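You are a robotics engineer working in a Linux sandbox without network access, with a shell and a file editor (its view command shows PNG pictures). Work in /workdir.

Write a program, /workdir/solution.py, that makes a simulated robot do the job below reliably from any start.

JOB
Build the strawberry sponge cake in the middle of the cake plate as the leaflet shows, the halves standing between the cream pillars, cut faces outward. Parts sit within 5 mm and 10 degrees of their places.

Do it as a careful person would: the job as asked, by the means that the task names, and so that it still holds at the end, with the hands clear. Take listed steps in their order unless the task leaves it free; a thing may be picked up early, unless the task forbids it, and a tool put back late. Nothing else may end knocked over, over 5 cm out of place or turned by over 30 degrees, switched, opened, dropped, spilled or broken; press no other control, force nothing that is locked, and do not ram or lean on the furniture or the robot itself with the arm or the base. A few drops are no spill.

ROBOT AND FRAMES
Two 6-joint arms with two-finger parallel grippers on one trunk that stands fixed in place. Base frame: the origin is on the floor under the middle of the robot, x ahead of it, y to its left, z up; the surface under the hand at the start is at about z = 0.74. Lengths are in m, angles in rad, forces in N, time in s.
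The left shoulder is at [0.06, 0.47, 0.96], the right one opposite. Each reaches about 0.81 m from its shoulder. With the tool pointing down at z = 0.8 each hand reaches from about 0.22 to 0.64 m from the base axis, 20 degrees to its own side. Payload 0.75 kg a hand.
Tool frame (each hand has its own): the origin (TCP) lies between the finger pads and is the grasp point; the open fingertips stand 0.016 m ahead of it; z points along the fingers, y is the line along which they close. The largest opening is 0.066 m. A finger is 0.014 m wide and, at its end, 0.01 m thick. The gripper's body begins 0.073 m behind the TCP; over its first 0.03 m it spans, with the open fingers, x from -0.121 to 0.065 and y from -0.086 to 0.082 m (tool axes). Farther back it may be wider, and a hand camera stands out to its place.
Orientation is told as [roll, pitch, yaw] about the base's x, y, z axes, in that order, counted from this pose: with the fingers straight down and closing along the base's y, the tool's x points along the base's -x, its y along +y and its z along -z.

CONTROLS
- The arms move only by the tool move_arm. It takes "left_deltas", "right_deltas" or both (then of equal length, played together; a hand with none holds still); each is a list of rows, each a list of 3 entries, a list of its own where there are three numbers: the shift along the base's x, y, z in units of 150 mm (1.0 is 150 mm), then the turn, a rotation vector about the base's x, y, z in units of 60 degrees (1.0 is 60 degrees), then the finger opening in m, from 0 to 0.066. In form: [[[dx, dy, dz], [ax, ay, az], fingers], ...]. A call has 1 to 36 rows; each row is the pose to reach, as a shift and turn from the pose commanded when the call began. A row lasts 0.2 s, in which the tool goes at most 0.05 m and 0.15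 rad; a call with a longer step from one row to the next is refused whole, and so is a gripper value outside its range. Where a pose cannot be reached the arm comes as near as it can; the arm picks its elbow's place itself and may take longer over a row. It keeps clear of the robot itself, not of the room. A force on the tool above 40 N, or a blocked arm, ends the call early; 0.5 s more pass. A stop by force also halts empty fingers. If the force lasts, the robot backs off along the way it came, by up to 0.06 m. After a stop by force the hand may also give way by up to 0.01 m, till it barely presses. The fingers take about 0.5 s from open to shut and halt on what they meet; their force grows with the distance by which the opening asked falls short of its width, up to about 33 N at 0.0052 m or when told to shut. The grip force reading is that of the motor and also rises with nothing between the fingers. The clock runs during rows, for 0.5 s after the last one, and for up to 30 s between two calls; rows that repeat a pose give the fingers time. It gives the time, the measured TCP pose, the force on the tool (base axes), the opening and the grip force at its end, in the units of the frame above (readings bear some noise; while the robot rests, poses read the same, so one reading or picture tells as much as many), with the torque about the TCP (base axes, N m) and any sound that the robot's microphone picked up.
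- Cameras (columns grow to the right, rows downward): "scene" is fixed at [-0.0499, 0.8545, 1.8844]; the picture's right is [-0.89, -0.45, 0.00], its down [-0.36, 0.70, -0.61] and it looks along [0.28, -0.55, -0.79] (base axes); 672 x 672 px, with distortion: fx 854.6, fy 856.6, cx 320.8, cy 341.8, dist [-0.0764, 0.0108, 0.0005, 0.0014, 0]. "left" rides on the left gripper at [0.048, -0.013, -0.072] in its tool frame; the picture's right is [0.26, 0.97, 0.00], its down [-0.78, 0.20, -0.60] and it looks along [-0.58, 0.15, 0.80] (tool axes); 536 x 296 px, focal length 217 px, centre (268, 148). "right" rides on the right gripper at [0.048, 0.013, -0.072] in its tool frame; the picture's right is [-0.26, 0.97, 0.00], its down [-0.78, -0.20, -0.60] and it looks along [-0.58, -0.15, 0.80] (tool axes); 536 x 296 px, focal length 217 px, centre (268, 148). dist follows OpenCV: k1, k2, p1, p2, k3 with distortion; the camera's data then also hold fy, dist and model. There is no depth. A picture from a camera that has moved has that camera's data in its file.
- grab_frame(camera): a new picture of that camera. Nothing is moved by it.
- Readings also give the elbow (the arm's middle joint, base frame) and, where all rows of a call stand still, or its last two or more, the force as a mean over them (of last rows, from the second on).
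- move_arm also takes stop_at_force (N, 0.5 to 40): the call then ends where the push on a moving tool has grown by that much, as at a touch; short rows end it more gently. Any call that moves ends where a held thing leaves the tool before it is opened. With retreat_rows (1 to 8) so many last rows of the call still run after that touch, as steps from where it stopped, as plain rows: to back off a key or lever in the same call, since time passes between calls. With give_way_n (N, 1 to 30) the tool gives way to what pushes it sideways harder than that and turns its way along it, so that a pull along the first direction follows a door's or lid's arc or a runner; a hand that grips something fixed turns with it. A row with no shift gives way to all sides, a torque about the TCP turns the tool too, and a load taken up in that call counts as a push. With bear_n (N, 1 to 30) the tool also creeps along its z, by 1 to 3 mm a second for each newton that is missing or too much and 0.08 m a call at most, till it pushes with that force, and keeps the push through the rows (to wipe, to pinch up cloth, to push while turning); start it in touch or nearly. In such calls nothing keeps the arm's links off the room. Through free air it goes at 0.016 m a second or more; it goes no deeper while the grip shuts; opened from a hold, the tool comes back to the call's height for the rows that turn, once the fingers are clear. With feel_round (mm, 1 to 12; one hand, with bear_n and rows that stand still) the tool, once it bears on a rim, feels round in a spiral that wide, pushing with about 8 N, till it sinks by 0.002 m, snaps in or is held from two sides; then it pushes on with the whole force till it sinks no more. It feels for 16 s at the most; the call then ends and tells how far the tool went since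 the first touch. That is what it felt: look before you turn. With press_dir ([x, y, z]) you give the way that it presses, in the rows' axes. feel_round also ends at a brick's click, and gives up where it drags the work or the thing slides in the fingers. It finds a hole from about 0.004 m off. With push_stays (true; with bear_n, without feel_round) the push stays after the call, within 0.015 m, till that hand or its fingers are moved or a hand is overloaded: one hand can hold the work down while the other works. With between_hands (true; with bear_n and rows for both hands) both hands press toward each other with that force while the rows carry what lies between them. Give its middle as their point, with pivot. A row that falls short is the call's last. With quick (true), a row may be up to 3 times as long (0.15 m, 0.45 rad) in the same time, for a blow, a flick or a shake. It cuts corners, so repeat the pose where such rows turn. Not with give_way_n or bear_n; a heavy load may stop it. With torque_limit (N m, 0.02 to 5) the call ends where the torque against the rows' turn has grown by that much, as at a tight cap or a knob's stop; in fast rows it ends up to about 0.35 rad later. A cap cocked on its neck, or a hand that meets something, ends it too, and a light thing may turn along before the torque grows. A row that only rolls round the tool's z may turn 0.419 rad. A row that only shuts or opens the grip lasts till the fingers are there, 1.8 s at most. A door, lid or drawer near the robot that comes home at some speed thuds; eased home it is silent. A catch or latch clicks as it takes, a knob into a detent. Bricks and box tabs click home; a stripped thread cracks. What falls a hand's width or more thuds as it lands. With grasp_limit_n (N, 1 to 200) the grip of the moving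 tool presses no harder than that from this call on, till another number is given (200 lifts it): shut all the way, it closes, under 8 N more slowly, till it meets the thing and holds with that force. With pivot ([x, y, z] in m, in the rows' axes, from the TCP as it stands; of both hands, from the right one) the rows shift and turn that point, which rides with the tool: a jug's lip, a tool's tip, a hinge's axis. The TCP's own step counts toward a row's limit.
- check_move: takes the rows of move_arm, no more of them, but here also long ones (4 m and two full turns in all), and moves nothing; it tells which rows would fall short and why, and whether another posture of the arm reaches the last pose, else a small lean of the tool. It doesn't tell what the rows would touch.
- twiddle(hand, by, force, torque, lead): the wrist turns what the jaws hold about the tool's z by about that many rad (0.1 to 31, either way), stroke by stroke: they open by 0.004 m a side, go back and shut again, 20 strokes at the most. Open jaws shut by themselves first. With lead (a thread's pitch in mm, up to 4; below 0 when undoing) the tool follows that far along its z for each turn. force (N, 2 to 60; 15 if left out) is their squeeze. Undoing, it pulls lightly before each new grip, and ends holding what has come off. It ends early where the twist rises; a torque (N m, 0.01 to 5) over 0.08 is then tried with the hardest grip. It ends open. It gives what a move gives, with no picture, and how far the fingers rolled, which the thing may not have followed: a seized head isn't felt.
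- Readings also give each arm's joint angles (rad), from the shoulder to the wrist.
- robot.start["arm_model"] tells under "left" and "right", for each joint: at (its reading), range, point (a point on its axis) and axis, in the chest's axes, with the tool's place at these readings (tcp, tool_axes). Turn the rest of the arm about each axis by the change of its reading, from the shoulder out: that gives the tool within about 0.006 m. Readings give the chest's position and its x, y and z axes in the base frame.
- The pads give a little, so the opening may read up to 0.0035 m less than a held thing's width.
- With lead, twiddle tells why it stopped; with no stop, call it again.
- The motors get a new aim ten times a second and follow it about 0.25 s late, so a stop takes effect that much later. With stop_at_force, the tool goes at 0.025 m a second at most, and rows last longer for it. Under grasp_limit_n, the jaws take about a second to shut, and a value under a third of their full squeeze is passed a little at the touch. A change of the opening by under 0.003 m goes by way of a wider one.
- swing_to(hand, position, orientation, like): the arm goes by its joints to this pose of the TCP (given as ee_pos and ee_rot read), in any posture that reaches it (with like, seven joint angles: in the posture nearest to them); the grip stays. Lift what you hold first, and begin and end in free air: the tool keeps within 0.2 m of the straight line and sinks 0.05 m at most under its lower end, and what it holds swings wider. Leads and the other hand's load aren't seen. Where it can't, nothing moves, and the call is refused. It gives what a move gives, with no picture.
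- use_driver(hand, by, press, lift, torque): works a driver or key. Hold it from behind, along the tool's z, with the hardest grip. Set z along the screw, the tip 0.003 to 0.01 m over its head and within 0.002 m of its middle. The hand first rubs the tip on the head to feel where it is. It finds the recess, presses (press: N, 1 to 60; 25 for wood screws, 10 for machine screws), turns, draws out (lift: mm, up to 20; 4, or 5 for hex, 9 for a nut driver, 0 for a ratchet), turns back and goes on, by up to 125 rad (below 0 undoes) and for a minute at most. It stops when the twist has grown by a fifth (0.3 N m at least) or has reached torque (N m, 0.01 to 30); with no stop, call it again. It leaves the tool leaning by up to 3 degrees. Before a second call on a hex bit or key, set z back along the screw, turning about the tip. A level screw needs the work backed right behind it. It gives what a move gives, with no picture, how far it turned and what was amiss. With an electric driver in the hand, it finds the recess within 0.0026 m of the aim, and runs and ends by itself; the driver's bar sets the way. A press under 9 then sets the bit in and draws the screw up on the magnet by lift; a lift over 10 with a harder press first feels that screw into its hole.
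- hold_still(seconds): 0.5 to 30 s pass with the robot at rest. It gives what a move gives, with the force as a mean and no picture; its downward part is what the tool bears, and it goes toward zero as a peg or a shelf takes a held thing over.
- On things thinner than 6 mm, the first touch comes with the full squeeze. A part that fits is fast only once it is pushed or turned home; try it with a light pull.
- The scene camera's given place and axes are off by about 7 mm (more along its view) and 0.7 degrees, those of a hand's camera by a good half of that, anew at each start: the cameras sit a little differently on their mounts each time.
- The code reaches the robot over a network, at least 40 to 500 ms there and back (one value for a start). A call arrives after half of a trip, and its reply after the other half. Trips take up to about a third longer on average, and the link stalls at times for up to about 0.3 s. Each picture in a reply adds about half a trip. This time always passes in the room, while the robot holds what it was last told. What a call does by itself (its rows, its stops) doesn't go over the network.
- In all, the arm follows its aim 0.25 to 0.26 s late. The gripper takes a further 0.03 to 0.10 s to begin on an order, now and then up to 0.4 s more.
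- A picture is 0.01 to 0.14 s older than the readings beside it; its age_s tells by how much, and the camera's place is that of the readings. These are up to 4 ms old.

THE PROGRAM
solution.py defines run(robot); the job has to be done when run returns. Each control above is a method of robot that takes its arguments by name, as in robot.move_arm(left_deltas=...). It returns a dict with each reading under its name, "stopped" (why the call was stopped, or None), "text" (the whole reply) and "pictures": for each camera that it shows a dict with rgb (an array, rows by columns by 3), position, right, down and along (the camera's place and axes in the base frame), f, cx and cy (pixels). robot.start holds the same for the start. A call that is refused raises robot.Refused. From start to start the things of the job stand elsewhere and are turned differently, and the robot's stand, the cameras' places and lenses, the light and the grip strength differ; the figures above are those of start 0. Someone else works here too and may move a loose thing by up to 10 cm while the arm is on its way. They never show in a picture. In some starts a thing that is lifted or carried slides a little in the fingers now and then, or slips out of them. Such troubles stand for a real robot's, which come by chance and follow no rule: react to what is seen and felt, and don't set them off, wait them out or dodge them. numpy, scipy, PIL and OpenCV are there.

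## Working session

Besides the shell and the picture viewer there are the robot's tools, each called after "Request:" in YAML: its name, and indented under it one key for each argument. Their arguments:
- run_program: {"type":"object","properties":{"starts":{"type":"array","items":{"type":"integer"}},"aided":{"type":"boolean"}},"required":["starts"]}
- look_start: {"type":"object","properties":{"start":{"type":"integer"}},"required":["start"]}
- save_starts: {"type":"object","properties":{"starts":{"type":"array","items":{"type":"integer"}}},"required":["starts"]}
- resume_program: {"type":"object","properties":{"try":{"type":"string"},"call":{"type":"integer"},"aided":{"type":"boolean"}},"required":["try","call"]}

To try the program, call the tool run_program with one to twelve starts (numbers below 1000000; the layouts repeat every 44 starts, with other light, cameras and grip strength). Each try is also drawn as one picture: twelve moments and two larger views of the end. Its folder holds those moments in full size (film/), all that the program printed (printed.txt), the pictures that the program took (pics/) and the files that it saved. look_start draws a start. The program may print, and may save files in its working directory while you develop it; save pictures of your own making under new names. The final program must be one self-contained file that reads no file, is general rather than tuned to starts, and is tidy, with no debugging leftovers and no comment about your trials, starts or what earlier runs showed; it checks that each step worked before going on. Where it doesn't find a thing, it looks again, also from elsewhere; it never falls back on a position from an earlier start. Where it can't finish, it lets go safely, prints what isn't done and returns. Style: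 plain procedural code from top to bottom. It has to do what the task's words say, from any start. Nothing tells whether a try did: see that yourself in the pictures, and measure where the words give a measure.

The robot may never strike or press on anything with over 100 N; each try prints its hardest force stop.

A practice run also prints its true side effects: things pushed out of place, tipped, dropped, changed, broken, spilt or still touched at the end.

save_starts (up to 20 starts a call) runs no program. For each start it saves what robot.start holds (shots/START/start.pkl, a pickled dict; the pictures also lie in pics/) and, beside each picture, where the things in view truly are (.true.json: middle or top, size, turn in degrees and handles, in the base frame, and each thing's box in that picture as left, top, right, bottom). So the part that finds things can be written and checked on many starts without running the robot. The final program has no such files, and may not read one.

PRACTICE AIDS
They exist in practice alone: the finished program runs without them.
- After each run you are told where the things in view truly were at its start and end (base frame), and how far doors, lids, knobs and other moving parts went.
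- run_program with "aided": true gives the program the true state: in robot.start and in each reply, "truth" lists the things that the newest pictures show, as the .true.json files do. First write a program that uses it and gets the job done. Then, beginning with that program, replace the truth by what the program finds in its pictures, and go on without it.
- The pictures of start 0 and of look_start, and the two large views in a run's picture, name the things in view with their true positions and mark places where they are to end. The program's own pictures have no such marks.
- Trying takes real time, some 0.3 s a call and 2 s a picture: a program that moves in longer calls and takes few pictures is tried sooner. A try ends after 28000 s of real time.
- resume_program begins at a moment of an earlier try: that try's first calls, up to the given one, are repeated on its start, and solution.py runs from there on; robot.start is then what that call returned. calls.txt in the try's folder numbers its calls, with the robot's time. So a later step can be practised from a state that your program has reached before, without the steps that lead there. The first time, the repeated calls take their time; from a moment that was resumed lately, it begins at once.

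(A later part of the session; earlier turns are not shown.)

```bash
cd /workdir; cat src/30_motion.py src/40_camera.py
```

```text
# ---------------------------------------------------------------- motion

def sag(q):
    """By how much the soft joints must be led to bear the arm's weight."""
    upper, fore = np.sin(q[1] + KINK), np.sin(q[1] + q[2])
    return 1e-3 * np.array([0, -11 * (upper + fore), -8 * fore, 8 * fore * np.sin(q[3]) * np.sin(q[4]), 0, 0])


def command_for(hand, q):
    """The pose to command for the joints to read q, ahead of sag and friction."""
    arm = world.arm[hand]
    p, R = forward(hand, q + sag(q) + FRICTION_LAG * arm.moving, NO_ERRORS)
    return p + arm.shift, rotation(arm.twist) @ R


def forget_command(hand):
    arm = world.arm[hand]
    arm.command, arm.moving, arm.shift, arm.twist = read_pose(hand), np.zeros(6), np.zeros(3), np.zeros(3)


def send(hand, poses, **options):
    """Plays the commanded poses as rows; tells whether they all ran."""
    arm = world.arm[hand]
    for first in range(0, len(poses), 20):
        part, (p0, R0) = poses[first:first + 20], arm.command
        rows = [[((p - p0) / 0.15).tolist(), (turn_between(R0, R) / SIXTH).tolist(), arm.opening] for p, R in part]
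        world.reply = world.robot.move_arm(**{hand + "_deltas": rows}, **options)
        arm.command = part[-1]
        if world.reply["stopped"]:
            forget_command(hand)
            return False
    return True


def drive(hand, path):
    """Follows a path of joint angles, one to a row."""
    arm = world.arm[hand]
    poses, before, run = [arm.command], joints(hand), np.zeros(6)
    for q in path:
        run = np.where(run * (q - before) > 0, run, 0) + q - before
        arm.moving, before = np.where(np.abs(run) > 0.002, np.sign(run), arm.moving), q
        (p0, R0), (p, R) = poses[-1], command_for(hand, q)
        twist = turn_between(R0, R)
        count = int(max(length(p - p0) / 0.049, length(twist) / 0.147)) + 1
        poses += [(p0 + (p - p0) * k, rotation(twist * k) @ R0) for k in np.arange(1, count + 1) / count]
    return send(hand, poses[1:] + poses[-1:])


def paced(hand, path, step):
    """Spaces a dense joint path into rows of at most step, starting and ending gently."""
    p, R = forward(hand, path)
    cost = np.maximum(length(np.diff(p, axis=0)) / step, length(turn_between(R[:-1], R[1:])) / 0.135)
    done = np.r_[0, np.cumsum(cost + 1e-9)]
    speed = np.ones(int(done[-1] + 2.2))
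    speed[0], speed[-1] = 0.5, 0.3
    marks = np.cumsum(speed) / speed.sum() * done[-1]
    return np.stack([np.interp(marks, done, angles) for angles in path.T], -1)


def straight(hand, start, end):
    share = np.linspace(0, 1, 12)[:, None]
    return inverse(hand, start[0] + share * (end[0] - start[0]),
                   rotation(share * turn_between(start[1], end[1])) @ start[1])


def trim(hand, p, R, gain):
    """Learns from where the free hand has come to rest; returns by how much it missed p."""
    arm, (p_now, R_now) = world.arm[hand], tool(hand)
    arm.shift = np.clip(arm.shift + gain * (p - p_now), -0.02, 0.02)
    arm.twist = np.clip(arm.twist + gain * turn_between(R_now, R), -0.06, 0.06)
    return p - p_now


def glide(hand, p, R, step=0.012, gain=0.0):
    """A straight move; returns by how much the hand missed p."""
    path = straight(hand, tool(hand), (p, R))
    ran = drive(hand, paced(hand, path, step))
    return trim(hand, *forward(hand, path[-1]), gain * ran)


def travel(hand, p, R):
    """Goes to a pose through the air, over whatever is in the way."""
    for _ in range(3):
        p0, R0 = tool(hand)
        ends = hand_room(hand, np.array([p0, p]), np.array([R0, R]))
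        for height in np.arange(min(p0[2], p[2]), 1.12, 0.02):
            up, down = (np.r_[a[:2], max(a[2], height)] for a in (p0, p))
            across = np.linspace(inverse(hand, up, R0), inverse(hand, down, R), 40)
            share = np.linspace(0, 1, 40)
            margin = np.minimum(0.05, 0.2 * np.minimum(share, 1 - share) * length(p - p0) + 0.025)
            if (hand_room(hand, *forward(hand, across)) > np.minimum(margin, max(0.02, ends.min() - 0.005))).all():
                break
        legs = [straight(hand, (p0, R0), (up, R0))] if up[2] > p0[2] + 0.001 else []
        legs += [across] + ([straight(hand, (down, R), (p, R))] if down[2] > p[2] + 0.001 else [])
        if drive(hand, np.vstack([paced(hand, leg, 0.036) for leg in legs])):
            trim(hand, *forward(hand, legs[-1][-1]), 0.5)
            return
        p0, R0 = tool(hand)
        glide(hand, p0 + 0.04 * UP, R0)
    raise Unfinished("the %s arm is blocked" % hand)


def use(hand):
    """Parks every arm but this one on its own side."""
    for other in HANDS:
        if other != hand and not world.arm[other].parked:
            travel(other, np.array([0.26, 0.5 * SIDE[other], 1.03]), attitude(0.0, 0.0))
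        world.arm[other].parked = other != hand


def fingers(hand, opening, **options):
    """Opens or shuts the fingers; returns how far apart they end."""
    arm = world.arm[hand]
    arm.opening = float(opening)
    send(hand, [arm.command] * 2, **options)
    return gap(hand)


# ---------------------------------------------------------------- cameras

def picture_axes(picture):
    return np.array([picture["right"], picture["down"], picture["along"]]).T


def camera_pose(hand, q, errors):
    """Where the camera truly is when the joints read q."""
    shift, axes = world.arm[hand].mount
    p, R = forward(hand, q, errors)
    return p + R @ (shift + errors[MOUNT_SHIFT]), R @ rotation(errors[MOUNT_TURN]) @ axes


def project(view, points):
    local = (points - view.p) @ view.R
    return local[..., :2] / np.maximum(local[..., 2:], 0.004) * view.f + view.centre


def snap(hand):
    """A picture of a hand's camera, as colour maps that are blank where the fingers are."""
    arm, picture = world.arm[hand], world.robot.grab_frame(camera=hand)["pictures"][hand]
    R = picture_axes(picture) @ arm.mount[1].T
    view = Record(hand=hand, f=picture["f"], centre=np.array([picture["cx"], picture["cy"]]),
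                  q=readings(hand, picture["position"] - R @ arm.mount[0], R))
    view.p, view.R = camera_pose(hand, view.q, arm.errors)
    light = np.log(picture["rgb"].astype(np.float32) + 12)
    blind = np.zeros(light.shape[:2], np.uint8)
    for sign in (1, -1):
        points = place(*forward(hand, view.q), finger(gap(hand), sign))
        cv2.fillConvexPoly(blind, cv2.convexHull(project(view, points).astype(np.int32)), 1)
    light[cv2.dilate(blind, np.ones((13, 13), np.uint8)) > 0] = np.nan
    r, g, b = np.moveaxis(light, -1, 0)
    view.maps = {"red": r - g + 0.6 * (b - g), "green": g - r + 0.6 * (g - b), "dark": -r, "wood": g - b}
    return view


def sample(view, colour, pixels):
    return map_coordinates(view.maps[colour], [pixels[..., 1], pixels[..., 0]], order=1, cval=np.nan)


def colour_at(view, colour, points):
    return sample(view, colour, project(view, points))


def average(values, axis=0, doubt=0.0):
    """The mean of the values that were seen, drawn toward zero where few were."""
    values = np.asarray(values)
    return np.nansum(values, axis) / (np.isfinite(values).sum(axis) + doubt + 1e-9)


def in_sight(eye, points, obstacles):
    ray = (eye - points)[..., None, :]
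    offset, rise = obstacles[:, :2] - points[..., None, :2], obstacles[:, 3] - points[..., None, 2]
    share = np.clip((offset * ray[..., :2]).sum(-1) / (length(ray[..., :2]) ** 2 + 1e-9), 0, rise / ray[..., 2])
    return ~((length(offset - share[..., None] * ray[..., :2]) < obstacles[:, 2] - 0.002) & (rise > 0.003)).any(-1)


def ground_grid(around, reach, step):
    x, y = (np.arange(c - r, c + r + step / 2, step) for c, r in zip(around[:2], np.broadcast_to(reach, 2)))
    return np.stack(np.broadcast_arrays(x[:, None], y, around[2]), -1)


def best_of(candidates, scores):
    index = np.unravel_index(np.argmax(scores), scores.shape)
    return candidates[index], scores[index]


# ---------------------------------------------------------------- plate and sponges

def plate_votes(view, grid, step):
    """How well a thin green ring of the plate's size shows round each point of the grid."""
    top = np.nan_to_num(colour_at(view, "green", grid), nan=0.0).astype(np.float32)
    ridge = np.clip(top - cv2.medianBlur(top, 5), 0, 0.1) * (top > -0.15)
    offsets = length(ground_grid(np.zeros(3), 0.1, step)) - KINDS["plate"].circles[0][3]
    ring, halo = np.exp(-(offsets / 0.004) ** 2), np.exp(-(offsets / 0.01) ** 2)
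    return cv2.filter2D(ridge, -1, ring / ring.sum() - halo / halo.sum(), borderType=cv2.BORDER_CONSTANT)


def find_plate(views, near, reach):
    grid = ground_grid(np.r_[near[:2], PLATE_TOP], reach + 0.1, 0.002)
    votes = np.mean([plate_votes(view, grid, 0.002) for view in views], 0)
    p, score = best_of(grid[50:-50, 50:-50], votes[50:-50, 50:-50])
    return new_thing("plate", np.r_[p[:2], TABLE]), score


def band_votes(view, feet):
    """How well the pink band of a sponge shows for each of these feet."""
    around = feet[..., None, :] + 0.079 * outward(bearing(view.p - feet)[..., None] + np.linspace(-1, 1, 9))
    below, low, high, above = (colour_at(view, "red", around + z * UP) for z in (-0.005, 0.006, 0.016, 0.027))
    votes = np.clip(np.minimum(low - below, high - above), -0.05, 0.15)
    return np.moveaxis(np.where(unit(view.p - around)[..., 2] < 0.92, votes, np.nan), -1, 0)


def find_sponge(kind, views, near, reach, others=()):
    grid = ground_grid(near, reach, 0.004)
    if world.trays:
        grid[..., 2] = floor_under(grid, for_sponge=True)
    votes = average(np.vstack([band_votes(view, grid) for view in views]), doubt=5)
    for other in others:
        votes[length(grid - other) < 0.05] = 0
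    p, score = best_of(grid, votes)
    return new_thing(kind, p), score


def nest_score(view, sponge, yaws):
    rings = np.vstack([lathe([(radius, z)]) + (x, y, 0) for x, y, z, radius, _, _ in KINDS[sponge.kind].circles[2:]])
    return np.clip(colour_at(view, "red", place(sponge.p, turn(2, yaws), rings)), 0, 0.4)


def pillar_score(view, sponge, yaws):
    feet = sponge.p + 0.064 * outward(yaws[:, None] + np.arange(6) * SIXTH)
    pixels, normals = outline(view, feet.reshape(-1, 1, 3) + PILLAR, 48)
    step = sample(view, "dark", pixels + 1.2 * normals) - sample(view, "dark", pixels - 1.2 * normals)
    return np.minimum(np.abs(step), 0.25).reshape(len(yaws), -1)


def find_yaw(views, sponge):
    """Turns the sponge's record by the least angle that matches its pillars or nests to the pictures."""
    yaws = bearing(sponge.R[:, 0]) + np.radians(np.arange(-30, 30, 0.5))
    score = pillar_score if sponge.kind == "pillared sponge" else nest_score
    scores = average(np.hstack([score(view, sponge, yaws) for view in views]), 1)
    sponge.R = turn(2, yaws[gaussian_filter1d(scores, 2, mode="wrap").argmax()])


def trace(view, thing, reach):
    """Finds the thing's circles in a picture, at most reach pixels from where they are expected."""
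    rays, circles, scales = [], [], []
    steps = np.arange(-reach - 6, reach + 6.1, 0.25)
    for x, y, z, radius, colour, look in KINDS[thing.kind].circles:
        ring = outward(np.linspace(0, 2 * np.pi, int(800 * radius), endpoint=False))
        points, out = place(thing.p, thing.R, radius * ring + (x, y, z)), ring @ thing.R.T
        pixels = project(view, points)
        across = unit(project(view, points + 1e-4 * np.cross(thing.R[:, 2], out)) - pixels)[:, ::-1] * (1, -1)
        across *= np.sign((across * (project(view, points + 1e-4 * UP) - pixels)).sum(-1))[:, None]
        profile = sample(view, colour, pixels[:, None] + across[:, None] * steps[:, None])
        soft = gaussian_filter1d(profile, 3, axis=1, truncate=2)
        if look == "line":
            response = soft - np.maximum(np.roll(soft, 12, 1), np.roll(soft, -12, 1))
        elif look == "rope":
            response = gaussian_filter1d(profile, 8, axis=1, truncate=2) - gaussian_filter1d(profile, 24, axis=1, truncate=1)
        else:
            response = (np.roll(soft, 3, 1) - np.roll(soft, -3, 1)) * (1 if look == "top" else -1)
        response = response[:, 24:-24]
        best = response.argmax(1)
        good = (response.max(1) > 0.04) & (best > 0) & (best < response.shape[1] - 1)
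        good &= in_sight(view.p, points, posts(without=thing)) & (length(points - view.p) < 0.5)
        if look in ("top", "foot"):
            good &= (unit(view.p - points) * out).sum(-1) > 0.35
        found = pixels + across * steps[24:-24][best, None]
        rays.append(np.c_[(found - view.centre) / view.f, np.ones(len(found))][good])
        circles.append(np.tile((x, y, z, radius), (good.sum(), 1)))
        scales.append(1e4 * np.abs((across * (project(view, points + 1e-4 * out) - pixels)).sum(-1))[good])
    return Record(view=view, thing=thing, rays=np.vstack(rays), circles=np.vstack(circles), scales=np.hstack(scales))


def misfit(sighting, camera, pose):
    """By how many pixels the traced points miss their circles."""
    eye, rays = (camera[0] - pose[0]) @ pose[1], sighting.rays @ camera[1].T @ pose[1]
    points = eye + rays * ((sighting.circles[:, 2] - eye[2]) / rays[:, 2])[:, None]
    return (length(points[:, :2] - sighting.circles[:, :2]) - sighting.circles[:, 3]) * sighting.scales


def adjust(sightings, tolerance, hands=()):
    """Fits the things, and the errors of these hands, to the sightings; returns how many points fit in each."""
    things = list({id(s.thing): s.thing for s in sightings}.values())
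    views = list({id(s.view): s.view for s in sightings}.values())

    def unpack(x):
        moves, errors = x[:3 * len(things)].reshape(-1, 3), dict(zip(hands, x[3 * len(things):].reshape(-1, len(NO_ERRORS))))
        poses = {id(t): (t.p + (a, b, 0), turn(2, c) @ t.R) for t, (a, b, c) in zip(things, moves)}
        cameras = {id(v): camera_pose(v.hand, v.q, errors[v.hand]) if v.hand in hands else (v.p, v.R) for v in views}
        return poses, cameras, errors

    def misfits(x):
        poses, cameras, _ = unpack(x)
        return [misfit(s, cameras[id(s.view)], poses[id(s.thing)]) for s in sightings]

    likely = np.hstack([np.full(3 * len(things), 0.3)] + [LIKELY_ERRORS] * len(hands))
    x = np.hstack([np.zeros(3 * len(things))] + [world.arm[hand].errors for hand in hands])
    for _ in range(4):
        miss = np.hstack(misfits(x))
        slopes = np.stack([(np.hstack(misfits(x + 1e-6 * e)) - miss) / 1e-6 for e in np.eye(len(x))], -1)
        step = np.zeros(len(x))
        for _ in range(8):
            weighted = slopes.T / (1 + ((miss + slopes @ step) / tolerance) ** 2) / 9
            step = -np.linalg.solve(weighted @ slopes + np.diag(likely ** -2), weighted @ miss + x / likely ** 2)
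        x += step
        if np.abs(step).max() < 0.003:
            break
    counts = np.array([(np.abs(miss) < 1.5).sum() for miss in misfits(x)])
    poses, cameras, errors = unpack(x)
    for thing in things:
        thing.p, thing.R = poses[id(thing)]
    for view in views:
        view.p, view.R = cameras[id(view)]
    for hand in hands:
        world.arm[hand].errors = errors[hand]
    return counts
```

```bash
cd /workdir; cat src/50_parts.py src/55_look.py src/57_find.py
```

```text
# ---------------------------------------------------------------- small parts, trays and leaflet

def search(score, p, R, spread, rounds=10):
    """Breeds the poses (p, R) toward the best score(p, R, coarseness); returns the best one and its score."""
    for k in range(rounds):
        coarseness = 0.72 ** k
        best = np.repeat(np.argsort(-score(p, R, coarseness))[:max(4, 20 - 3 * k)], max(6, 2 * k))
        moves = dice.normal(size=(len(best), 6)) * spread * coarseness
        moves[np.r_[True, np.diff(best) != 0]] = 0
        p, R = p[best] + moves[:, :3], rotation(moves[:, 3:]) @ R[best]
    scores = score(p, R, 0.0)
    return p[scores.argmax()], R[scores.argmax()], scores.max()


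def outline(view, points, count=32):
    """Evenly spaced pixels on the outline of each convex body, and the outward normals there."""
    pixels = project(view, points)
    compass = outward(np.arange(24) * np.pi / 12)[:, :2]
    corners = np.take_along_axis(pixels, (compass @ np.swapaxes(pixels, 1, 2)).argmax(-1)[..., None], 1)
    sides = np.roll(corners, -1, 1) - corners
    ends = np.cumsum(length(sides), 1)
    marks = ends[:, -1:] * (np.arange(count) + 0.5) / count
    rows, side = np.arange(len(points))[:, None], (ends[:, None] < marks[..., None]).sum(-1)
    along = unit(sides[rows, side])
    return corners[rows, side] + sides[rows, side] - along * (ends[rows, side] - marks)[..., None], along[..., ::-1] * (1, -1)


def contrast(view, colour, points, coarseness):
    """How much more of the colour lies inside each body's outline than outside it, point by point."""
    pixels, normals = outline(view, points)
    width = 1.2 + 0.004 * coarseness * view.f / length(points[0, 0] - view.p)
    inside, outside = (np.clip(sample(view, colour, pixels + k * width * normals), 0, 0.8) for k in (-1, 1))
    return np.tanh(2 * (inside - outside))


def floor_under(p, for_sponge=False):
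    """The height of what lies under these points; a sponge rests on the other's pillars."""
    floor = np.full(p.shape[:-1], TABLE)
    for tray in world.trays:
        floor = np.where(over_rim(tray, p) < 0, TRAY_FLOOR, floor)
    for thing in world.things:
        if thing.kind in ("plate", "pedestal") or "sponge" in thing.kind:
            shape = KINDS[thing.kind].posts
            top = thing.p[2] + (shape[:, 2].max() if for_sponge else shape[0, 2])
            floor = np.where(length((p - thing.p)[..., :2]) < shape[0, 3], np.maximum(floor, top), floor)
    return floor


def match(kind, views, p, R, coarseness=0.0):
    """How well the pictures show a part with its middle at each of these poses."""
    return np.mean([average(contrast(view, colour, place(p, R, points - middle(kind)), coarseness), -1, doubt=4)
                    for view in views for colour, points in KINDS[kind].bodies], 0)


def fit_part(kind, views, near, doubt, way):
    """The pose of a part with its middle near a point; way is "standing", "lying" or "stuck" upright in a hole."""
    points = hull(kind) - middle(kind)

    def above_floor(p, R):
        return p[..., 2] + (R[..., 2, :] @ points.T).min(-1) - floor_under(p)

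    def rest(p, R):
        return p - above_floor(p, R)[..., None] * UP if way == "standing" else p

    def score(p, R, coarseness):
        afloat = np.maximum(0, np.abs(above_floor(p, R)) - 0.005) * (way == "lying")
        return match(kind, views, rest(p, R), R, coarseness) - 20 * afloat

    count = 600 if way == "lying" else 200
    free = np.array([1, 1, way != "standing", way == "lying", way == "lying", 1])
    R = Rotation.random(count, dice).as_matrix() if way == "lying" else turn(2, dice.uniform(-np.pi, np.pi, count))
    p = near + dice.normal(size=(count, 3)) * free[:3] * doubt
    if way == "lying":
        p -= above_floor(p, R)[:, None] * UP
    p, R, best = search(score, p, R, free * ([0.003] * 3 + [0.3] * 3), 12 if way == "lying" else 10)
    p = rest(p, R)
    if KINDS[kind].spins > 1:
        R = turn(2, bearing(R[:, 2])) @ turn(1, np.arccos(min(1, R[2, 2])))
    thing = new_thing(kind, p - R @ middle(kind), R)
    thing.score = best
    return thing


def sponge_bulk():
    return np.reshape([(*thing.p[:2], 0.08, posts_of(thing)[1, 3]) for thing in world.things if "sponge" in thing.kind], (-1, 4))


def colour_spots(views, colour, height):
    """Points at a height over the table where all pictures agree on a strong colour, the largest spots first."""
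    grid = ground_grid(np.array([world.back - 0.21, 0, 0]), (0.21, 0.72), 0.003)
    grid[..., 2] = floor_under(grid) + height
    votes = []
    for view in views:
        strength = np.clip((colour_at(view, colour, grid) - 0.25) / 0.3, 0, 1)
        strength[length(grid - view.p) > 0.6] = np.nan
        seen = np.isfinite(strength)
        strength[seen] = np.where(in_sight(view.p, grid[seen], sponge_bulk()), strength[seen], np.nan)
        votes.append(strength)
    agreed = (average(votes, doubt=0.45) > 0.72) & (grid[..., 0] > world.front - 0.01)
    size = cv2.GaussianBlur(agreed.astype(np.float32), (0, 0), 2)
    spots = []
    while size.max() > 0.2:
        spots.append(best_of(grid, size)[0])
        size[length((grid - spots[-1])[..., :2]) < 0.024] = 0
    return spots


def best_views(views, point, count):
    """The nearest pictures that show the point."""
    ring = point + 0.015 * outward(np.arange(6) * SIXTH)
    shown = [view for view in views
             if (np.isfinite(colour_at(view, "red", ring)) & in_sight(view.p, ring, sponge_bulk())).mean() > 0.8]
    return sorted(shown, key=lambda view: length(view.p - point))[:count]


def border_score(views, points, normals, coarseness):
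    """How well wood shows outside a border and none inside it."""
    shift = (0.002 + 0.008 * coarseness) * normals
    return np.mean([np.clip(np.nan_to_num(colour_at(view, "wood", points + shift) - colour_at(view, "wood", points - shift)),
                            -0.3, 0.3).mean(-1) for view in views], 0)


def find_tray(views, near, reach):
    along = np.linspace(-0.85, 0.85, 14)[:, None]
    normals = np.repeat(outward(np.arange(4) * np.pi / 2), len(along), 0)
    rim = (normals + np.tile(along, (4, 1)) * np.cross(UP, normals)) * np.r_[TRAY_HALF, 0]
    p = ground_grid(np.r_[near[:2], TRAY_RIM - 0.002], reach, 0.01).reshape(-1, 3)
    p, R, score = search(lambda p, R, coarseness: border_score(views, place(p, R, rim), place(0 * p, R, normals), coarseness),
                         p, turn(2, np.zeros(len(p))), np.array([0.008, 0.008, 0, 0, 0, 0.03]))
    return Record(p=p, R=R, score=score)


def find_wood_end(views, start, direction):
    """The x at which the table's wood ends, going from start ahead (1) or back (-1)."""
    grid = ground_grid(np.r_[start[:2] + (0.2 * direction, 0), TABLE], (0.2, 0.12), 0.004)
    wood = np.median(average([colour_at(view, "wood", grid) for view in views]), 1)[::direction]
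    steps = gaussian_filter1d(wood, 1.5, order=1)
    return grid[::direction, 0, 0][np.argmax(steps < 0.5 * steps.min()) + 1]


# ---------------------------------------------------------------- looking

def viewpoints(hand, target, distance, aims, without):
    """Free hand poses that put the target at one of the aims in the picture, the lines of view, and how hidden it is."""
    shift, axes = world.arm[hand].mount
    heading, tilt, aim = (a.ravel() for a in np.meshgrid(np.arange(-180, 180, 20), np.arange(-30, 61, 15), range(len(aims))))
    R = attitude(np.radians(heading), np.radians(tilt))
    gaze = unit(np.c_[np.array(aims) * (SIDE[hand], 1), np.ones(len(aims))]) @ axes.T
    line = (R @ gaze[aim, :, None])[..., 0]
    eye = target - distance * line
    p = eye - R @ shift
    good = reachable(hand, p, R) & (line[:, 2] < -0.45)
    good[good] = hand_room(hand, p[good], R[good]) > 0.025
    spots = target + 0.01 * np.vstack([np.eye(3), -np.eye(3)[:2]])
    hidden = 1 - in_sight(eye[good, None], spots, posts(without)).mean(-1)
    return p[good], R[good], line[good], hidden


def look(hand, target, distance, aims, steepness, without=None, count=2):
    """Takes pictures of the target from different sides, with as little travel as may be."""
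    use(hand)
    stretches = np.array([1, 1.3, 1.7, 2.2])
    options = [viewpoints(hand, target, distance * stretch, aims, without) for stretch in stretches]
    p, R, line, hidden = (np.concatenate(column) for column in zip(*options))
    if not len(p):
        raise Unfinished("the %s hand cannot look at %s" % (hand, target.round(2)))
    farther = np.repeat(stretches, [len(option[0]) for option in options])
    views = []
    for _ in range(count):
        cost = (0.6 * np.abs(inverse(hand, p, R) - joints(hand)).max(-1) + 2.5 * np.abs(line[:, 2] + steepness)
                + 3 * hidden + 2 * farther + 0.2 * dice.random(len(p)))
        for view in views:
            cost += 10 * np.maximum(0, 0.55 - length(line - unit(target - view.p)))
        travel(hand, p[cost.argmin()], R[cost.argmin()])
        views.append(snap(hand))
    return views


def look_all_round(hand, target, count):
    """Takes pictures of the target in postures that differ as much as may be."""
    use(hand)
    options = [viewpoints(hand, target, distance, WIDE_AIMS, None) for distance in (0.19, 0.25, 0.31)]
    p, R, _, _ = (np.concatenate(column) for column in zip(*options))
    q = inverse(hand, p, R)
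    spread = q * (2, 1, 1, 1, 1, 0.6)
    chosen = [int(np.argmin(length(p - target) + np.abs(q[:, 5])))] if len(p) else []
    while 0 < len(chosen) < count:
        gaps = length(spread[:, None] - spread[chosen]).min(1)
        chosen.append(int(np.argmax(np.where(np.abs(q[:, 5]) < 2.2, gaps, 0))))
    views = []
    for k in sorted(chosen, key=lambda k: q[k, 5]):
        travel(hand, p[k], R[k])
        views.append(snap(hand))
    return views


def overview(hand, askew=0.0):
    """Pictures of this hand's side of the table, from high up; askew turns the hand for a fresh look."""
    use(hand)
    fingers(hand, WIDEST)
    views = []
    for x, y, heading, tilt in OVERVIEW:
        travel(hand, np.array([x, y * SIDE[hand], 1.02]), attitude(np.radians(heading * SIDE[hand]) + askew, np.radians(tilt)))
        views.append(snap(hand))
    return views


# ---------------------------------------------------------------- knowing where things are

def the(kind):
    return known(kind)[0]


def calibrate(views, plates):
    """Finds each arm's errors from the plate's rings in pictures from many sides."""
    sightings = []
    for view in views:
        seen, score = find_plate([view], plates[view.hand].p, 0.03)
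        if score > 0.003:
            sightings.append(trace(view, seen, 6))
    if min(sum(s.view.hand == hand for s in sightings) for hand in HANDS) < 4:
        raise Lost("the plate")
    plate = new_thing("plate", np.median([s.thing.p for s in sightings], 0))
    for sighting in sightings:
        sighting.thing = plate
    adjust(sightings, 20, HANDS)
    adjust(sightings, 2, HANDS)
    adjust([trace(view, plate, 4) for view in views], 1, HANDS)
    return plate


def look_at_sponge(hand, p, without):
    use(hand)
    fingers(hand, WIDEST)
    return look(hand, p + 0.015 * UP, 0.24, CAKE_AIMS, 0.7, without)


def survey(askew):
    """Finds the plate, the sponges and the trays, and calibrates both arms on them; returns the pictures."""
    views, plates = [], {}
    usual = {hand: np.array([0.58, 0.32 * SIDE[hand], PEDESTAL]) for hand in HANDS}
    world.things, world.trays = [], []
    for hand, kind in SPONGES.items():
        own = overview(hand, askew)
        plates[hand], _ = find_plate(own, np.array([0.5, 0, 0]), 0.24)
        sponge, score = find_sponge(kind, own, usual[hand], 0.18)
        if score < 0.015:
            raise Lost("the " + kind)
        world.things.append(sponge)
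        world.back = sponge.p[0] + 0.09
        views += own + look_all_round(hand, plates[hand].p + 0.01 * UP, 4) + look_at_sponge(hand, sponge.p, sponge)
    world.things = [calibrate(views, plates)]
    for hand, kind in SPONGES.items():
        own = [view for view in views if view.hand == hand]
        world.things.append(find_sponge(kind, own, usual[hand], 0.18)[0])
        find_yaw(own[-2:], the(kind))
    for reach in (5, 3, 2):
        counts = adjust([trace(view, thing, reach) for view in views for thing in world.things], reach / 4, HANDS)
    log("survey", counts.reshape(len(views), -1).T, [np.degrees(world.arm[h].errors[:6]) for h in HANDS])
    if counts.reshape(len(views), -1).sum(0).min() < 60:
        raise Lost("the plate or a sponge")
    for hand, kind in SPONGES.items():
        sponge = the(kind)
        tray = find_tray([view for view in views if length(view.p - sponge.p) < 0.5], sponge.p - (0.075, 0, 0), 0.04)
        world.trays.append(tray)
        for fixture, x, y in (("pedestal", 0.075, 0), ("holder", -0.026, -0.099 * SIDE[hand])):
            world.things.append(new_thing(fixture, np.r_[(tray.p + tray.R @ (x, y, 0))[:2], TRAY_FLOOR]))
    between = np.mean([tray.p for tray in world.trays], 0)
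    world.back, world.front = find_wood_end(views, between, 1), find_wood_end(views, between, -1)
    return views


def layers():
    """The plate and the sponges that lie on it, from the bottom up."""
    sponges = [thing for thing in known("pillared sponge") + known("nested sponge")
               if length((thing.p - the("plate").p)[:2]) < 0.04]
    return [the("plate")] + sponges


def on_cake(thing):
    return length((centre(thing) - the("plate").p)[:2]) < 0.08 and centre(thing)[2] > PLATE_TOP + 0.03


def missing(kind):
    return KINDS[kind].count - len(known(kind))


def add_parts(views, spots, kinds, way):
    """Takes the spots that look most like a missing part for such parts; returns the other spots."""
    fits = [(fit_part(kind, best_views(views, spot, 3), spot, 0.004, way), spot)
            for spot in spots for kind in kinds if missing(kind)]
    for part, spot in sorted(fits, key=lambda fit: -fit[0].score):
        enough = KINDS[part.kind].sure * (0.65 if on_cake(part) else 1)
        if missing(part.kind) and part.score > enough and any(spot is other for other in spots):
            world.things.append(part)
            spots = [other for other in spots if other is not spot and
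                     length(other - centre(part)) > length(hull(part.kind)[:, :2]).max() + 0.008]
    return spots


def take_stock(views):
    """Finds anew all small parts that are not on the cake."""
    world.things = [thing for thing in world.things if thing.kind not in SMALL or on_cake(thing)]
    taken = [centre(thing) for thing in world.things if thing.kind in SMALL]
    red, green = ([spot for spot in colour_spots(views, colour, height)
                   if best_views(views, spot, 1) and all(length((spot - p)[:2]) > 0.02 for p in taken)]
                  for colour, height in (("red", 0.014), ("green", 0.008)))
    red = add_parts(views, red, ("half", "berry"), "standing")
    red = add_parts(views, red, ("rose",), "lying")
    add_parts(views, red, ("half", "berry"), "lying")
    heads = [holder.p + 0.0775 * UP for holder in known("holder")]
    add_parts(views, [head for head in heads if best_views(views, head, 1)], ("pick",), "stuck")
    add_parts(views, green, ("pick",), "lying")


def search_table(kind):
    """Looks over the whole table, from new sides each time, till all parts of this kind are known."""
    for _ in range(4):
        if not missing(kind):
            return
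        hands, askew = sorted(HANDS, key=lambda hand: world.arm[hand].parked), dice.uniform(-0.6, 0.6)
        views = [view for hand in hands for view in overview(hand, askew)]
        for sponge in filter(missing, ("pillared sponge", "nested sponge")):
            others = [other.p for other in world.things if "sponge" in other.kind]
            found, score = find_sponge(sponge, views, np.array([world.back - 0.2, 0, 0]), (0.16, 0.6), others)
            log("refound", sponge, found.p, score)
            world.things += [found] * bool(score > 0.025)
        views += sight(hands[-1], layers())
        take_stock(views)
        log("stock", [missing(k) for k in SMALL])
    if missing(kind):
        raise Unfinished("a %s cannot be found" % kind)


def fit_round(views, stack):
    """Fits a stack of round things to the pictures; tells whether enough of each one's circles were found."""
    for reach in (7, 4, 2):
        if "sponge" in stack[-1].kind:
            find_yaw(views, stack[-1])
        counts = adjust([trace(view, thing, reach) for thing in stack for view in views], reach / 4)
    log("counts", counts)
    return counts.reshape(len(stack), -1).sum(1)[[0, -1]].min() >= 25


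def take_along(riders, before, after):
    """Moves the records of things that stand on one that has moved."""
    motion = after.R @ before.R.T
    for rider in riders:
        rider.p, rider.R = after.p + motion @ (rider.p - before.p), motion @ rider.R


def sight(hand, stack):
    """Measures the plate with its sponges, or one sponge, afresh; looks farther round if it has moved."""
    base, before = stack[0], [new_thing(thing.kind, thing.p, thing.R) for thing in stack]
    riders = [[thing for thing in world.things if thing.kind in SMALL and on_cake(thing)
               and layer.kind == ("pillared sponge" if thing.kind == "half" else "nested sponge")] for layer in stack]
    views = []
    for attempt in range(4):
        views = look_at_sponge(hand, stack[-1].p, stack[-1])
        if fit_round(views, stack):
            break
        world.things = [thing for thing in world.things if not any(thing is layer for layer in stack)]
        views += overview(hand, dice.uniform(-0.6, 0.6)) if attempt else []
        for layer, old in zip(stack, before):
            near, reach = (old.p, 0.13) if layer is base else (base.p, 0.04)
            found, _ = find_plate(views, near, reach) if layer.kind == "plate" else find_sponge(layer.kind, views, near, reach)
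            layer.p, layer.R = found.p, old.R
            world.things.append(layer)
    else:
        raise Unfinished("the %s cannot be found" % stack[-1].kind)
    log("sight", hand, [(t.kind[:3], (t.p - b.p)[:2] * 1e3, round(np.degrees(bearing(t.R[:, 0])), 1)) for t, b in zip(stack, before)])
    for layer, old, group in zip(stack, before, riders):
        take_along(group, old, layer)
        layer.seen_by = hand
    return views


def examine(hand, thing):
    """Measures a small part in two close pictures."""
    kind, near, shape = thing.kind, centre(thing), KINDS[thing.kind]
    use(hand)
    if kind == "rose":
        fingers(hand, WIDEST)
    views = look(hand, near, 0.15, WIDE_AIMS if kind == "rose" else CLOSE_AIMS, 0.95, thing)
    upright, way = thing.R[2, 2] > 0.98, "stuck" if shape.rest else "standing"
    found = fit_part(kind, views, near, 0.004, way if upright else "lying")
    if found.score < shape.sure + 0.1:
        other = fit_part(kind, views, near, 0.008, "lying" if upright or shape.rest else way)
        log("other", "%.2f %.2f" % (found.score, other.score), other.R[2, 2])
        if other.score > found.score + 0.08 and (other.R[2, 2] < 0.85 or not upright):
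            found = other
    log("examine", hand, kind, "%.2f" % found.score, (centre(found) - near) * 1e3, "tilt %.0f" % np.degrees(np.arccos(min(1, found.R[2, 2]))))
    if found.score < 0.65 * shape.sure:
        forget(thing)
        raise Lost("a " + kind)
    thing.p, thing.R, thing.seen_by, thing.views = found.p, found.R, hand, views


def measure(hand, thing):
    if thing.kind in SMALL:
        examine(hand, thing)
    else:
        sight(hand, layers() if any(thing is layer for layer in layers()) else [thing])
```

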